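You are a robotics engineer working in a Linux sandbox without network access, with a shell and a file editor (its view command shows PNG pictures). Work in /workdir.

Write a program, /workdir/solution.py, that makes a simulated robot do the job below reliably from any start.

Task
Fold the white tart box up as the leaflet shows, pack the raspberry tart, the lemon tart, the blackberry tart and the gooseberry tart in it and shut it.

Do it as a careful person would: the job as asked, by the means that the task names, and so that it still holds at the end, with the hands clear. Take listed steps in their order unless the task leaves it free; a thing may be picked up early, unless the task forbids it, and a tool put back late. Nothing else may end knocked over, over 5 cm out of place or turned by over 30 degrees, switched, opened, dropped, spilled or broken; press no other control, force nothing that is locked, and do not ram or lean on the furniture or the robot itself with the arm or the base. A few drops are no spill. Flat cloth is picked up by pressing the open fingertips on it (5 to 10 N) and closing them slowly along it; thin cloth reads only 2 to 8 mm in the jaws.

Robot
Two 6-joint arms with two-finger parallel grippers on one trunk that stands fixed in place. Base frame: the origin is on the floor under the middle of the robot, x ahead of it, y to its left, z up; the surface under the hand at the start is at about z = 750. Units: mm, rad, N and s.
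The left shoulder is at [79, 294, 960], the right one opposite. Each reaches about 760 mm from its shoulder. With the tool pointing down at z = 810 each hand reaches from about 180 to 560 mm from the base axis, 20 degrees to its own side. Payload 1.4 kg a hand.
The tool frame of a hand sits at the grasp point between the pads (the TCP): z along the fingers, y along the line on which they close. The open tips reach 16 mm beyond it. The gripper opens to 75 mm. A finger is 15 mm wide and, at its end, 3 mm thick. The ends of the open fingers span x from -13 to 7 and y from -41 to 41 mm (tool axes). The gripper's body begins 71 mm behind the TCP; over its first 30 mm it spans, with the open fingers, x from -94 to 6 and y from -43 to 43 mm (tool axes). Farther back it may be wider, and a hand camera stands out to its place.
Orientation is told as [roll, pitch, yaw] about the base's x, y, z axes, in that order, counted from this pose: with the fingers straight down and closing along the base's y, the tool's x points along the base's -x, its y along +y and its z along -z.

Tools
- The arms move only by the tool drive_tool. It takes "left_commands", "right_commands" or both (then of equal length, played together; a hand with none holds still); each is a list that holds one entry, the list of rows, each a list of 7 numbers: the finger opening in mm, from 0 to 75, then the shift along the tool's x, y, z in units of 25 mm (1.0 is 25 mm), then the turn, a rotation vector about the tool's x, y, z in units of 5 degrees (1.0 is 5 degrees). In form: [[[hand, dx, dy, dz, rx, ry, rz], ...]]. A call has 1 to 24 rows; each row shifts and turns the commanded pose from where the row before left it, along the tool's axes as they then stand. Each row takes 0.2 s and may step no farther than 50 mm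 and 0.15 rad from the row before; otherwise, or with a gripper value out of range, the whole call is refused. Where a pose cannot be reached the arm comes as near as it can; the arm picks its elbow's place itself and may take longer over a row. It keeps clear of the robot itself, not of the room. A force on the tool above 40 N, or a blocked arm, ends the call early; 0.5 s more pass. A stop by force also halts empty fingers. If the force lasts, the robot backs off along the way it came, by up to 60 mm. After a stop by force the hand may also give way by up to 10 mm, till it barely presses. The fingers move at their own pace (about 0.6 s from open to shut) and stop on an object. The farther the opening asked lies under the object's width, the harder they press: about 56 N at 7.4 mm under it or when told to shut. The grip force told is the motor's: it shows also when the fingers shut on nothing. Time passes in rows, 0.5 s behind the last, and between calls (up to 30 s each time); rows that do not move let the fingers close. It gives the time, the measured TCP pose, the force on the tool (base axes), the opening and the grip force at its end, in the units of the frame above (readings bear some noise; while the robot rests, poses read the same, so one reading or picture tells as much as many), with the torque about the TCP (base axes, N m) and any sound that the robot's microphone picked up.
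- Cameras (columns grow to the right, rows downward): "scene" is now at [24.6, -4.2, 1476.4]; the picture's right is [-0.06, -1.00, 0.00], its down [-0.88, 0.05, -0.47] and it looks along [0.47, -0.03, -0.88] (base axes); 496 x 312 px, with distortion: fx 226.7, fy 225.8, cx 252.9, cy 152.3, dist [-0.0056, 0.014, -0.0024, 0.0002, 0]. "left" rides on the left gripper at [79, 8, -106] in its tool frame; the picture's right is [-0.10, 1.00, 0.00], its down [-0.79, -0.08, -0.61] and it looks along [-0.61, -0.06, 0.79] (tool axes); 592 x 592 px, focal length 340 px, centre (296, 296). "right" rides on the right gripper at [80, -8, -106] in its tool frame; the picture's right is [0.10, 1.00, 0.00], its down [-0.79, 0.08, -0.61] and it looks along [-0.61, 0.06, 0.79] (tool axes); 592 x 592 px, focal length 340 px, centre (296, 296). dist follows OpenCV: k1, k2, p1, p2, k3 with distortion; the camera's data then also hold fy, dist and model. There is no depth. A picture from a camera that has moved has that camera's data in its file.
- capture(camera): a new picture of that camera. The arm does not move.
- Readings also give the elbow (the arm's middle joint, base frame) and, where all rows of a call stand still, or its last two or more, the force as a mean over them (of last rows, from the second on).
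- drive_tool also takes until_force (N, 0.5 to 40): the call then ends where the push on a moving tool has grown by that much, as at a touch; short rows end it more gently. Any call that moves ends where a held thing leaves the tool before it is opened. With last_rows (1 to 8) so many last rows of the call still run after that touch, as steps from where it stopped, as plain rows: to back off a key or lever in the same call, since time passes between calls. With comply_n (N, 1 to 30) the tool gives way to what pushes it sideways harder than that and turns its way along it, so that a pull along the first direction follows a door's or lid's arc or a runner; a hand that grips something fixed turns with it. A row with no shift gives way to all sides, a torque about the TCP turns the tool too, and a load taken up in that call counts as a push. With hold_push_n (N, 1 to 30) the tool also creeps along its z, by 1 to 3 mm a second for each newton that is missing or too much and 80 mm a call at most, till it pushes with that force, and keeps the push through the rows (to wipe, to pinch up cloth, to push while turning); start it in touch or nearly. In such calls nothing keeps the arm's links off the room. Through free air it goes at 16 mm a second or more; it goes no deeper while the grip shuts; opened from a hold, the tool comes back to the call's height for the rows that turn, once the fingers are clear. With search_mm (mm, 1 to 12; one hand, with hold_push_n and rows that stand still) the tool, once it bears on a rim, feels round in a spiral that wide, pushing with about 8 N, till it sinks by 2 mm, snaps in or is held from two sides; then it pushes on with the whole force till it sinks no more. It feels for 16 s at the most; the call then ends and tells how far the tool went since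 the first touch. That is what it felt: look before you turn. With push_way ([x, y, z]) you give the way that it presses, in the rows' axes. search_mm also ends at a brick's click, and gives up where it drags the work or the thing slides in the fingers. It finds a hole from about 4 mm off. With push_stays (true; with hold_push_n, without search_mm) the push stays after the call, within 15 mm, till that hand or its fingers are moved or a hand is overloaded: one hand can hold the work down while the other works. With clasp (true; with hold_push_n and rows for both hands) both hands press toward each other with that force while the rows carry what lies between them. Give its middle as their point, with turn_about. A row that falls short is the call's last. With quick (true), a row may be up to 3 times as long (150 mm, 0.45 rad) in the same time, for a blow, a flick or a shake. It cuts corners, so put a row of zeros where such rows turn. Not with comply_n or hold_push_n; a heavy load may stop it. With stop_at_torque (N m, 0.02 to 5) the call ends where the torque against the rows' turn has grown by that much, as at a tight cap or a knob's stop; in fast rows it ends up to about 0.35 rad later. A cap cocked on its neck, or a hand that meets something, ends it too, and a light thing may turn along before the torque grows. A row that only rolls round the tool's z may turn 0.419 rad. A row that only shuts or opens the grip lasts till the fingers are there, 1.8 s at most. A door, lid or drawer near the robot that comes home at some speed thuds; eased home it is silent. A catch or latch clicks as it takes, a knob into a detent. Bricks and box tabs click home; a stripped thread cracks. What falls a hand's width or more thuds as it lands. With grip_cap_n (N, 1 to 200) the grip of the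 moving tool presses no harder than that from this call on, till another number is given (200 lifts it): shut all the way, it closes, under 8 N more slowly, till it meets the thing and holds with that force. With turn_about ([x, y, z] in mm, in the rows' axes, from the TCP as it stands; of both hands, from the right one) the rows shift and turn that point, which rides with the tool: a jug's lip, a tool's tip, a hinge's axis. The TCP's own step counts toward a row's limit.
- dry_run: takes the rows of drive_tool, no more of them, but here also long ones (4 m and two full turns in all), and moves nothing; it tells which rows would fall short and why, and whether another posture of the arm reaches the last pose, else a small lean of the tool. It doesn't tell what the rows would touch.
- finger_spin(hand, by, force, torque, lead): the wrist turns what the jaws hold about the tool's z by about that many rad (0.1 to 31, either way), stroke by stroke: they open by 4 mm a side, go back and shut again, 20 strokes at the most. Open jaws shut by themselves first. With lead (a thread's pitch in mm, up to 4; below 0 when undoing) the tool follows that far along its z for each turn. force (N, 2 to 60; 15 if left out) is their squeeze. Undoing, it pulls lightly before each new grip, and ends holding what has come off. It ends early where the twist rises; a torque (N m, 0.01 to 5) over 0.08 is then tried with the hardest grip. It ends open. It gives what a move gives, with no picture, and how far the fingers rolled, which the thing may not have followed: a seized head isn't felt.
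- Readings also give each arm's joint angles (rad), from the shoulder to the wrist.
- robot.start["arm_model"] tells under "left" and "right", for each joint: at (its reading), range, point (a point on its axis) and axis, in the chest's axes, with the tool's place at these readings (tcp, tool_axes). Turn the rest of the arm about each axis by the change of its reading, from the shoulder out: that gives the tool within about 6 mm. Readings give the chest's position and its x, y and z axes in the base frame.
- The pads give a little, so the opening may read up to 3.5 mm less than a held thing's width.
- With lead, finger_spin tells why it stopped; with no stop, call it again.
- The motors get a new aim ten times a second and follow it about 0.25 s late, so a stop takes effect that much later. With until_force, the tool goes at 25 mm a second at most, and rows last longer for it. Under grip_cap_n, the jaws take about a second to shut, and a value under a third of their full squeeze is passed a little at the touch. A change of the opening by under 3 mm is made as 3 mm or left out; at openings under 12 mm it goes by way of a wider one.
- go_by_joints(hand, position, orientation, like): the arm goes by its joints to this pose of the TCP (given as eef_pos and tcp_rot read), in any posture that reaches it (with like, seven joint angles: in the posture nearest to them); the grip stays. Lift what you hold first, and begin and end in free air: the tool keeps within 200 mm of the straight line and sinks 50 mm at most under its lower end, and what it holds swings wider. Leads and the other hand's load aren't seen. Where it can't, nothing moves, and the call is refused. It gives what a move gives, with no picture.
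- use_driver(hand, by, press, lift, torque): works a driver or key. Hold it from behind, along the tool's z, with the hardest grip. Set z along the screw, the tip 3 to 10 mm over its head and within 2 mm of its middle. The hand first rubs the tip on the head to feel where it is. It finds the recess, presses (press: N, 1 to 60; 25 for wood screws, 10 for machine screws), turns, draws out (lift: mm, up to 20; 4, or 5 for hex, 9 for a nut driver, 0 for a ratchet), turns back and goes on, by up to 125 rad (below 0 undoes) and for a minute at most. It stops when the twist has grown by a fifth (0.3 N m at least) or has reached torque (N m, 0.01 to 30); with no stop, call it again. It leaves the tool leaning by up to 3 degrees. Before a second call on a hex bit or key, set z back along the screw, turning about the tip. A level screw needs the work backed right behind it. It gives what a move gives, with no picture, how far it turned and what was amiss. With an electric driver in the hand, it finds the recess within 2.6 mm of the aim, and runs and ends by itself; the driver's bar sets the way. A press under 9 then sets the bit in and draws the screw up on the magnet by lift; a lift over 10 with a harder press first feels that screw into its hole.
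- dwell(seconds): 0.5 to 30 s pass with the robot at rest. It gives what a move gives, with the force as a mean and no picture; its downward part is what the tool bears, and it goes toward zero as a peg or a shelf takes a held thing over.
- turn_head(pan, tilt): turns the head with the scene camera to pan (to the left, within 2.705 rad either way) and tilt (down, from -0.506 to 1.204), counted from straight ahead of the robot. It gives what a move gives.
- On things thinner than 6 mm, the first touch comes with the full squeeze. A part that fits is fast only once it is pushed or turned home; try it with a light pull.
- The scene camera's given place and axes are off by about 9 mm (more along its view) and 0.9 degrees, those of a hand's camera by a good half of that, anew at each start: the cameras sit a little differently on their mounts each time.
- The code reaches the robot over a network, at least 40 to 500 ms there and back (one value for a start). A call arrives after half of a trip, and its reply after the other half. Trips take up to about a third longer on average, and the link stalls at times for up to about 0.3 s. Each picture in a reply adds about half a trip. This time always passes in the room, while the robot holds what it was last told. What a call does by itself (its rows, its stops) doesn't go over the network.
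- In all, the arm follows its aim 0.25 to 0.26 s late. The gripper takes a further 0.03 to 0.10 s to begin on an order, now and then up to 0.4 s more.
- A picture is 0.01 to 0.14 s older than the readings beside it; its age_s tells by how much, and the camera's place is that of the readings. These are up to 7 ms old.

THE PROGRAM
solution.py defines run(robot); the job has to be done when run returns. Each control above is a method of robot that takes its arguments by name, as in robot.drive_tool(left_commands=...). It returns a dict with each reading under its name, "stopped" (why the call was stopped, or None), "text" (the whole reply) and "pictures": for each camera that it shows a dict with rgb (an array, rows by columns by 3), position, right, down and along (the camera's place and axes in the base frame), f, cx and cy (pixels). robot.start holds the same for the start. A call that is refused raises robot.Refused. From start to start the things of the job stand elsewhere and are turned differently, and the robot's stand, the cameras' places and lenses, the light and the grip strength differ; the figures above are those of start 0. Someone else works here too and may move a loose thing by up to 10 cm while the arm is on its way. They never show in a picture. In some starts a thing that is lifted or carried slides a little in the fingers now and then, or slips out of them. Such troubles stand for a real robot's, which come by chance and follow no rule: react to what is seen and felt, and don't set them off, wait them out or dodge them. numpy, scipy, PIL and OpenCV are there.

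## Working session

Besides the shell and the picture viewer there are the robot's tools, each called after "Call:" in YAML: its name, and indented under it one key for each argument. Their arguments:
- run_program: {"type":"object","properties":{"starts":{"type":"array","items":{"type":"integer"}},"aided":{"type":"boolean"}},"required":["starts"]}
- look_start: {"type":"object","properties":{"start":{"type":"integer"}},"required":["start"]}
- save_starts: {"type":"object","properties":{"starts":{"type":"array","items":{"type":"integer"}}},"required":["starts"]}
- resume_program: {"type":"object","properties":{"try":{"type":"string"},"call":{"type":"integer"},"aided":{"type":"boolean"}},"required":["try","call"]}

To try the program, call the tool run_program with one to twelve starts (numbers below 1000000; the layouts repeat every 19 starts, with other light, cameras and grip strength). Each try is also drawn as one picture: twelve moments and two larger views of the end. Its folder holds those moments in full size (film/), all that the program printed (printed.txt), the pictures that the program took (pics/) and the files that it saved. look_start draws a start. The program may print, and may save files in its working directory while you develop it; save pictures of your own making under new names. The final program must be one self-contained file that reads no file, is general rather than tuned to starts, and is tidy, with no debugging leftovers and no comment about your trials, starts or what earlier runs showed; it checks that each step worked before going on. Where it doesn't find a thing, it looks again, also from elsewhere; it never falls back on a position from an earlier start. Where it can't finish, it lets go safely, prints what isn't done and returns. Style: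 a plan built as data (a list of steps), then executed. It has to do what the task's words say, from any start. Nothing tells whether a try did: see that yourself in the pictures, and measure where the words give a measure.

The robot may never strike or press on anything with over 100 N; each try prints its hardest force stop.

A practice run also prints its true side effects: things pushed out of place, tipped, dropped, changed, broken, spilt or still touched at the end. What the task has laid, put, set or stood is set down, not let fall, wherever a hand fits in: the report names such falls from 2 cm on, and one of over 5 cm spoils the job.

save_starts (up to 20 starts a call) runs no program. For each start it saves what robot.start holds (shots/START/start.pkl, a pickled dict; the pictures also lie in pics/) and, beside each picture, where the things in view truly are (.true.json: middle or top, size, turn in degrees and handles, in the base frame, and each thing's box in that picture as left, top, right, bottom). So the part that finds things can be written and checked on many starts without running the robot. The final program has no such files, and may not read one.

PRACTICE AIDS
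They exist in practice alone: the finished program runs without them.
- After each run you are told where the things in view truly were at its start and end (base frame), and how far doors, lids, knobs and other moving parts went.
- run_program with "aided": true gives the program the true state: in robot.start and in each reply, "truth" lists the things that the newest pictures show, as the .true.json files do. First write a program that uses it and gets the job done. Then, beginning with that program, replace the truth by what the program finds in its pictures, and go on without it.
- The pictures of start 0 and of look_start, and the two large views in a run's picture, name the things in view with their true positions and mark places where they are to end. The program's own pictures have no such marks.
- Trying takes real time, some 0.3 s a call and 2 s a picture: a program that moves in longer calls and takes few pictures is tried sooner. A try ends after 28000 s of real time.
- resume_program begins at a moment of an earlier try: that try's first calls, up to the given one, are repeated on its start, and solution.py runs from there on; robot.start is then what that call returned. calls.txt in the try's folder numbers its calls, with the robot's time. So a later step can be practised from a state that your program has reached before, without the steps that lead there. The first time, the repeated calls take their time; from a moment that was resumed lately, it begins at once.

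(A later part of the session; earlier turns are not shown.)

```bash
cd /workdir && wc -l fin/* && cat b.py && grep -n "def " fin/8_steps.py fin/9_plan.py fin/7_holds.py
```

```text
   244 fin/1_chain.py
   137 fin/2_card.py
   340 fin/3_vision.py
   144 fin/4_room.py
   126 fin/5_arm.py
   326 fin/6_rig.py
   219 fin/7_holds.py
   909 fin/8_steps.py
    79 fin/9_plan.py
  2524 total
"""b.py [final] [upto=N] [RUN STEP]: builds solution.py from fin/ (+ dev hooks, + checkpoint)"""
import sys,glob,base64
A=sys.argv[1:]; s='\n\n'.join(open(f).read() for f in sorted(glob.glob('fin/[0-9]*.py')))
if 'final' not in A:
    s+='\n\n'+open('devf.py').read()
    for a in [a for a in A if '=' in a]: s+="\n"+a.upper()+"\n"; A.remove(a)
    if A:
        f=sorted(glob.glob('runs/'+A[0].replace('/','_start')+('' if '/' in A[0] else '*')+f'/ck_{int(A[1]):02d}_*.pkl'))[-1]; print(f)
        s+=f"\nRESUME={base64.b64encode(open(f,'rb').read())!r}\n"
open('solution.py','w').write(s); compile(s,'s','exec')
fin/8_steps.py:4:def find_tarts(rig, view):
fin/8_steps.py:9:    def tarts_round(middle):
fin/8_steps.py:23:def find_things(rig):
fin/8_steps.py:36:def viewpoints(rig, hand):
fin/8_steps.py:52:def see_blank(view, box, shape):
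fin/8_steps.py:65:def calibrate(rig):
fin/8_steps.py:102:    def __init__(self, grip):
fin/8_steps.py:108:    def pose(self, inside, roll, width, height=0, press=0, jaws=None):
fin/8_steps.py:114:    def span(self, inside, angle, overlap, length=None):
fin/8_steps.py:120:    def biting(self, angle, overlap, width=None, out=0):
fin/8_steps.py:127:def pinch_options(rig, sides):
fin/8_steps.py:140:def nick(rig, hand, pinch, angle):
fin/8_steps.py:169:def bite(rig, hand, pinch, angle):
fin/8_steps.py:182:def raise_side(rig, sides):
fin/8_steps.py:201:def fold_side(rig, side):
fin/8_steps.py:215:def stand_sides(rig, count):
fin/8_steps.py:228:def ear_options(rig, ear):
fin/8_steps.py:237:def fold_ears(rig, ears):
fin/8_steps.py:271:def tipping(first, wall, top):
fin/8_steps.py:281:def tip_box(rig, wall, top, side_angle, rest, hint):
fin/8_steps.py:302:def on_inner_wall(wall, top, inner, depth):
fin/8_steps.py:308:def hemming(slope):
fin/8_steps.py:313:def softening(wall):
fin/8_steps.py:325:def closing():
fin/8_steps.py:327:    def pose(y, z, slope, width, force):
fin/8_steps.py:337:def seat_tabs(rig, pinched):
fin/8_steps.py:358:def hem(rig):
fin/8_steps.py:403:def raise_back_wall(rig):
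fin/8_steps.py:407:def fold_flap(rig, name, top, hint):
fin/8_steps.py:431:def bend_wing(rig, name):
fin/8_steps.py:439:def laying_flat(shape, pinch):
fin/8_steps.py:446:def pressing(pinch, angle, press=12):
fin/8_steps.py:455:def rocking_options(rig, grip):
fin/8_steps.py:466:def press_wing(rig, name):
fin/8_steps.py:517:def at_tart(middle, yaw, lean, width):
fin/8_steps.py:523:def tart_options(rig, middle, others, width):
fin/8_steps.py:536:def pick_options(rig, name):
fin/8_steps.py:552:def place_options(rig, name, picks):
fin/8_steps.py:565:def route(pick, place):
fin/8_steps.py:572:def best_route(rig, name):
fin/8_steps.py:591:def spot_tarts(rig, hand, near):
fin/8_steps.py:599:def follow_tart(rig, hand, name):
fin/8_steps.py:611:def holds_tart(rig, hand):
fin/8_steps.py:615:def make_ready(rig):
fin/8_steps.py:626:def pack(rig, name):
fin/8_steps.py:655:def carry_tart(rig, hand, name, pick, place):
fin/8_steps.py:681:def set_down(rig, hand, pose):
fin/8_steps.py:693:def check_tarts(rig):
fin/8_steps.py:710:def slanted(slope, sideways, yaw):
fin/8_steps.py:715:def lid_options(rig):
fin/8_steps.py:739:def stop_options(rig, hand, spot, slopes, way_in, lids):
fin/8_steps.py:752:def tuck_options(rig):
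fin/8_steps.py:773:def lid_demands(rig):
fin/8_steps.py:779:def with_lid(shape, *angles):
fin/8_steps.py:783:def see_lid(rig):
fin/8_steps.py:785:    def doubt_lid():
fin/8_steps.py:789:    def merit(fit):
fin/8_steps.py:812:def lower_lid(rig):
fin/8_steps.py:857:def raise_lid(rig, poses):
fin/8_steps.py:866:def press_lid(rig):
fin/8_steps.py:881:def is_tucked(shape):
fin/8_steps.py:885:def mend_lid(rig):
fin/8_steps.py:897:def shut_lid(rig):
fin/9_plan.py:27:def let_go(rig):
fin/9_plan.py:39:def recover(rig, step):
fin/9_plan.py:54:def carry_out(rig, step):
fin/9_plan.py:69:def run(robot):
fin/7_holds.py:11:    def __init__(self, name, along, depth, lean, flip):
fin/7_holds.py:18:    def on(self, shape, width=0, press=0):
fin/7_holds.py:21:    def around(self, shape, held, width):
fin/7_holds.py:28:def grips(name, alongs, leans, depth=GRIP_DEPTH):
fin/7_holds.py:32:def blend(first, last, share):
fin/7_holds.py:36:def lid_laid_flat(shape):
fin/7_holds.py:40:def grip_options(shape, candidates, stages, width, cost=0.0, hand="right"):
fin/7_holds.py:55:def choose(rig, options, places=None):
fin/7_holds.py:61:def take(rig, option):
fin/7_holds.py:78:def leave(rig, hand, pose, width=40):
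fin/7_holds.py:84:def lead(rig, hand, grip, first, last, step, press=0):
fin/7_holds.py:90:def between(first, last, share):
fin/7_holds.py:94:def carry(rig, hand, place):
fin/7_holds.py:103:def free_space(rig, places, ground):
fin/7_holds.py:111:def best_place(rig, demands, hint, pull=0.02, ground=ON_TABLE):
fin/7_holds.py:121:    def worth(place):
fin/7_holds.py:125:    def scraping(place):
fin/7_holds.py:140:def side_options(rig, sides, leans=range(-40, 41, 20)):
fin/7_holds.py:150:def let_side_go(rig, hand, grip):
fin/7_holds.py:161:def bring(rig, place):
fin/7_holds.py:180:def arrange(rig, demands, hint, pull=0.02, ground=ON_TABLE):
fin/7_holds.py:184:def take_side_to(rig, options, hint, pull=0.02):
fin/7_holds.py:199:def beside(rig, options, busy, part=slice(None), place=None):
fin/7_holds.py:206:def pin(rig, option, force):
fin/7_holds.py:216:def unpin(rig, hand, lift=45):
```

```bash
cd /workdir && sed -n 705,909p fin/8_steps.py && cat fin/9_plan.py
```

```text
# ---------------------------------------------------------------- the lid


def slanted(slope, sideways, yaw):
    """A hand whose fingers point down and by slope toward the box's front."""
    return about(EX, slope) @ about(EY, -sideways) @ attitude(yaw)


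def lid_options(rig):
    """Ways for a finger tip to raise the lid from behind and bring it over until the wings are between the sides.

    Each row has the angles of the back wall and the lid, how far from its crease the lid is pushed, and the way gone.
    A lid that already leans over is pushed near its crease, so that its wings can ride over the back ears.
    """
    wall, lid = rig.shape["back wall"], max(rig.shape["lid"], 0)
    rows = [(wall - 8, 0, 152, 0), (wall + 10, 3, 160, 0.1), (65, 8, 160, 0.3), (90, 12, 152, 0.5), (91, 30, 130, 0.6),
            (91, 48, 104, 0.7), (91, 62, 90, 0.8)]
    if lid > 35:
        rows = [(back, over, max(30, 90 * gone - 15), gone) for back, over, _, gone in rows]
    stages = [with_lid(rig.shape, np.clip(back, wall - 8, 91), max(over, lid)) for back, over, _, _ in rows]
    options = []
    for yaw, first, middle, sideways in product(range(0, 360, 45), (50, 70), (30, 45, 60), (0, 25, 40, 55)):
        slopes = np.interp([row[3] for row in rows], (0, 0.5, 1), (first, middle, 38))
        poses = [Pose(stage.point("lid", (-20 * gone, PANELS["lid"].hinge[1] - far, -2)), slanted(slope, sideways, yaw))
                 for stage, (_, _, far, gone), slope in zip(stages, rows, slopes)]
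        gap = min(stage.gap(pose.but(shift=-4 * stage.places["lid"][0][:, 2]).balls()) for stage, pose in zip(stages, poses))
        if gap > -4:
            options.append(Option("right", (70 - first + abs(45 - middle)) / 10 + max(0, sideways - 40) / 5,
                                  [poses[0].back(50)] + poses))
    return options


def stop_options(rig, hand, spot, slopes, way_in, lids):
    """Ways to stand the finger tips, better apart than together, against a wall and clear of the lid at these angles."""
    options, stages = [], [with_lid(rig.shape, 90, lid, 60) for lid in lids]
    for slope, sideways, yaw in product(slopes, (0, 20, 40), range(0, 360, 45)):
        apart = yaw % 180 == 90 and not sideways
        pose = Pose(spot, slanted(slope, sideways, yaw), 50 * apart)
        gap = min(stage.gap(pose.balls()[8:]) for stage in stages)
        if gap > 8:
            options.append(Option(hand, max(0, 20 - gap) / 2 + 4 * (not apart) + sideways / 20,
                                  [pose.but(shift=shift) for shift in way_in] + [pose]))
    return options


def tuck_options(rig):
    """Ways for one finger to hold the lid down while the other folds the flap until that lies flat on it, and leads it in.

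    Each row has the lid's rise, the hand's roll against it, how far the front tip is past the crease, the opening,
    and the pushes along the lid and down. The front finger lets go before it rises, or it would lift the flap.
    """
    rows = ((23, 26, 40, 74, 0, 0), (23, 27, 18, 72, 0, 0), (23, 31, 7, 66, 2, 1), (23, 31, -3, 62, 4, 2),
            (23, 25, -7, 62, 5, 3), (16, 22, -6, 62, 5, 5), (10, 20, -6, 62, 4, 6),
            (9, 15, 7, 74, 1, 4), (5, 5, 16, 75, 0, 2), (0, -5, 19, 75, 0, 0))
    options = []
    for sideways, yaw in [*product((-15, 0, 15, 30), (0, 180)), (-30, 180), (40, 0), (50, 0)]:
        poses = []
        for rise, roll, past, width, along, down in rows:
            lid = with_lid(rig.shape, 88, 92 - rise)
            middle = lid.point("lid", (0, PANELS["flap"].hinge[1] - past + width / 2 * cos(roll), width / 2 * sin(roll)))
            poses.append(Pose(middle, slanted(rise - roll, sideways, yaw), width,
                              along * lid.places["lid"][0][:, 1] - down * EZ))
        options.append(Option("left", abs(sideways) / 7, [poses[0].but(shift=40 * EZ), *poses, poses[-1].but(shift=50 * EZ)]))
    return options


def lid_demands(rig):
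    return [lid_options(rig), tuck_options(rig),
            stop_options(rig, "left", (0, 96, 34), (-57, -54, -45), [(0, 15, 30), (0, 8, 0)], (48, 55, 62)),
            stop_options(rig, "right", (0, -95, 48), (35, 45), [(0, -35, 30), (0, -28, 0)], (78,))]


def with_lid(shape, *angles):
    return shape.but(dict(zip((*HINGES, "flap"), angles)))


def see_lid(rig):
    """Finds how the lid stands: roughly with the head's camera, then from nearby. No tart shows through a lid."""
    def doubt_lid():
        back, lid = (rig.shape[hinge] for hinge in HINGES)
        rig.other_shapes = [with_lid(rig.shape, min(back + more, 90), min(lid + more, 92)) for more in (-12, 12)]

    def merit(fit):
        lid = view.silhouette(fit.box, fit.shape, fit.pose, ["lid"])
        return fit.support() + 0.4 * fit.covering(fit.shape) - 5 * (fillings & lid).sum()

    doubt_lid()
    rig.park(*HANDS)
    view, loose = rig.view("scene"), min(rig.shape["flap"], 66)
    fillings = opened(view.tone < -0.5, 4)
    untucked = (31, 0), (45, 0), (45, 17), (48, 33), (49, 44), (68, 45), (86, 45), (86, 68)
    guesses = [with_lid(rig.shape, *angles, loose) for angles in untucked]
    guesses += [with_lid(rig.shape, *angles) for angles in ((52, 55, loose), (52, 55, 0), (87, 83, 100), (88, 92, 92))]
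    box = max((align(view, rig.box, guess, 130, 25) for guess in guesses), key=merit).box
    fit = max((Fit(view, box, guess, [8, 8, 3], dict.fromkeys(HINGES, 5.0)).refine(20, 14, 9, 6, 4, 3) for guess in guesses),
              key=merit)
    rig.box, rig.shape = fit.box, fit.shape
    for name in WINGS if is_tucked(fit.shape) else ():
        inside, outside = (fit.shape.but({name: angle}) for angle in (95, 0))
        rig.shape = rig.shape.but({name: 0 if fit.covering(outside) > fit.covering(inside) + 120 else 95})
    doubt_lid()
    rig.inspect({name: (rig.shape[name] - 16, min(rig.shape[name] + 16, 96)) for name in HINGES}, 14, 4)
    rig.other_shapes = []


def lower_lid(rig):
    """Brings the lid over with one hand while the other keeps the box from sliding, and guides the flap in."""
    lids, tucks, fronts, backs = demands = lid_demands(rig)
    if min(rig.worth([rig.box], options).max() for options in demands) < 5:
        arrange(rig, demands, SHUTTING_PLACE, 0.06, BASE)
    pairs = [(tuck, choose(rig, beside(rig, lids, tuck._replace(poses=tuck.poses[:2]), slice(-1, None)))) for tuck in tucks]
    tuck, lid = max(pairs, key=lambda pair: rig.worth([rig.box], pair).min())
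    front, back = choose(rig, beside(rig, fronts, lid)), choose(rig, beside(rig, backs, tuck))
    rig.park("right")
    rig.travel("left", front.poses[0])
    rig.go("left", *front.poses, speed=6, rest=1)
    if rig.lag("left") > 12:
        raise Trouble("the front wall is not where it should be")
    rig.travel("right", lid.poses[0])
    try:
        raise_lid(rig, lid.poses)
        rig.go("left", front.poses[-1].but(shift=(0, 45, 20)))
        rig.travel("left", tuck.poses[0], -1)
        rig.go("left", tuck.poses[1], speed=6, rest=2)
        if rig.lag("left") > 14:
            rig.go("left", tuck.poses[0].but(shift=(0, 50, 0)), speed=12)
            raise Trouble("the lid is not where it should be")
    except Trouble:
        reached = np.argmin([np.linalg.norm(pose.tip - rig.goal("right").tip) for pose in lid.poses])
        rig.go("right", *lid.poses[reached::-1], speed=12, spin=5)
        rig.shape = with_lid(rig.shape, 43, 25)
        raise
    rig.shape = with_lid(rig.shape, 88, 69)
    rig.go("right", lid.poses[-1].but(shift=(0, -30, 30)))
    rig.travel("right", back.poses[0], -1)
    rig.go("right", *back.poses[1:], speed=8)
    *folding, flat = tuck.poses[2:6]
    rig.go("left", *folding, flat, speed=3, spin=3)
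    rig.go("right", back.poses[-1].but(push=(0, 11, -4)))
    rig.go("left", flat.but(shift=-5 * EY), speed=3, rest=3)
    felt = (rig.where("left").tip - flat.tip) * EY
    rig.go("left", *(pose.but(shift=felt) for pose in tuck.poses[5:8]), speed=3, spin=3, rest=2)
    rig.settle("left", EZ, 2)
    rig.go("right", back.poses[-1].but(push=(0, 3, -2)))
    rig.go("left", *(pose.but(shift=felt) for pose in tuck.poses[8:-1]), speed=3, spin=3, rest=6)
    rig.go("right", *back.poses[::-1], speed=8)
    rig.go("left", tuck.poses[-1].but(shift=felt), speed=6)
    rig.shape = with_lid(rig.shape, 88, 92, 92)


def raise_lid(rig, poses):
    """Pushes the lid up and over with the right hand, and feels whether a wing catches."""
    for part in (poses[1:-3], *([pose] for pose in poses[-3:])):
        rig.go("right", *part, speed=8, spin=4, rest=2)
        if rig.lag("right") > 13:
            raise Trouble("a wing has caught on the box")
    rig.shape = with_lid(rig.shape, 90, max(62, rig.shape["lid"]))


def press_lid(rig):
    """Presses the lid down level with a finger tip."""
    spots = [Pose((0, 58, 51), slanted(slope, sideways, yaw))
             for slope, sideways, yaw in product((0, -20), (0, 20, 40), range(0, 360, 45))]
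    hand, _, (above, level), _ = choose(rig, [Option(hand, 30 * (1 + spot.rotation[2, 2]), [spot.but(shift=60 * EZ), spot])
                                              for spot in spots for hand in HANDS])
    rig.park(OTHER[hand])
    rig.travel(hand, above)
    rig.go(hand, level, speed=5, rest=2)
    rig.go(hand, level.but(push=-4 * EZ), rest=12)
    rig.go(hand, level.but(shift=14 * EZ), speed=5)
    rig.go(hand, above)
    rig.shape = with_lid(rig.shape, 88, 92, 92)


def is_tucked(shape):
    return shape["flap"] >= 80 and shape["back wall"] + shape["lid"] > 150


def mend_lid(rig):
    """Bends a wing or the flap again that has given way."""
    if sum(rig.shape[hinge] for hinge in HINGES) < 85:
        rig.inspect(dict.fromkeys(WINGS, (0, 116)))
        for name in WINGS:
            if rig.shape[name] < 85:
                bend_wing(rig, name)
    rig.inspect({"flap": (-20, 84)})
    if rig.shape["flap"] < 45:
        fold_flap(rig, "flap", FLAP_FOLD, SHUTTING_PLACE)


def shut_lid(rig):
    """Shuts the lid from wherever it stands, and looks whether it has stayed shut."""
    if rig.attempt in (1, 3) and sum(rig.shape[hinge] for hinge in HINGES) < 125:
        mend_lid(rig)
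    for action in (lower_lid, press_lid)[is_tucked(rig.shape):]:
        action(rig)
        see_lid(rig)
        if not is_tucked(rig.shape):
            raise Trouble("the flap is not inside the front wall")
    if min(rig.shape[name] for name in WINGS) < 45:
        raise Trouble("a wing has stayed outside")
    if sum(rig.shape[hinge] for hinge in HINGES) < 177 - 2 * rig.attempt:
        raise Trouble("the lid does not lie level")
# ---------------------------------------------------------------- the plan

# wanted: the least angles that creases must keep for the step to count; moved: the creases that it may leave anywhere;
# look: how to see what a failed attempt has left, if the usual way does not serve.
Step = namedtuple("Step", "name action arguments wanted moved look", defaults=[(), {}, (), None])
EARS = ("far front ear", "far back ear", "near back ear", "near front ear")
PLAN = [
    Step("find the blank and the tarts", find_things),
    Step("learn the arms' errors", calibrate),
    Step("stand one side up", stand_sides, (1,), moved=SIDES),
    Step("stand the other side up", stand_sides, (2,), moved=SIDES),
    Step("turn the four ears in", fold_ears, (EARS,), dict.fromkeys(EARS, 60)),
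    Step("raise the front wall", tip_box, ("front wall", 78, 96, 35, (390, -275, 5)), {"front wall": 24}),
    Step("lock the inner wall", hem, moved=("front wall", "wall top", "inner wall")),
    Step("raise the back wall", raise_back_wall, (), {"back wall": 18}),
    Step("start the near wing", bend_wing, ("near wing",), {"near wing": 48}),
    *(Step(f"bend the {name}", bend_wing, (name,), {name: 72}) for name in WINGS[::-1]),
    *(Step(f"press the {name} in", press_wing, (name,), {name: 94}) for name in WINGS),
    Step("fold the flap in", fold_flap, ("flap", FLAP_FOLD, SHUTTING_PLACE), {"flap": 55}),
    Step("set the box ready", make_ready),
    *(Step(f"pack the {name} tart", pack, (name,)) for name in FILLINGS),
    Step("see that all four are in", check_tarts),
    Step("shut the lid", shut_lid, look=see_lid),
]


def let_go(rig):
    """Opens the hands where they are and draws them back into free air."""
    for hand, arm in rig.arms.items():
        arm.holding = False
        if not rig.is_parked(hand):
            with suppress(Trouble):
                pose = rig.where(hand)
                wide = pose.but(width=min(max(pose.width + 14, 60), 75))
                rig.go(hand, pose.but(width=pose.width + 14), wide, rest=3, cap=200)
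                rig.go(hand, wide.back(45), wide.back(45).but(shift=25 * EZ), speed=10)


def recover(rig, step):
    """Lets go and looks how things stand; says whether that has become clear."""
    let_go(rig)
    names = [name for name in (*step.wanted, *step.moved) if name not in SIDES + EARS or rig.shape[name] < 77]
    unsure = {name: (-22 if name in EARS else 0, step.wanted.get(name, 74) + 28) for name in names}
    with suppress(Trouble):
        if step.look:
            step.look(rig)
        elif rig.tints:
            rig.survey(unsure)
            rig.inspect(unsure, 20, 6)
        return True
    return False


def carry_out(rig, step):
    """Tries a step until it is seen to have worked; says whether it has."""
    for attempt in range(5):
        rig.attempt = attempt
        try:
            step.action(rig, *step.arguments)
        except Trouble as trouble:
            print(f"{step.name}: {trouble}")
            if not (recover(rig, step) and step.wanted):
                continue
        if all(rig.shape[name] >= least - 2 * attempt for name, least in step.wanted.items()):
            return True
    return False


def run(robot):
    rig = Rig(robot)
    for i, step in enumerate(PLAN):
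        if not carry_out(rig, step):
            let_go(rig)
            print("Not done:", "; ".join(rest.name for rest in PLAN[i:]))
            break
    else:
        print("The box is folded, packed and shut.")
    with suppress(Trouble):
        rig.park(*HANDS)
```

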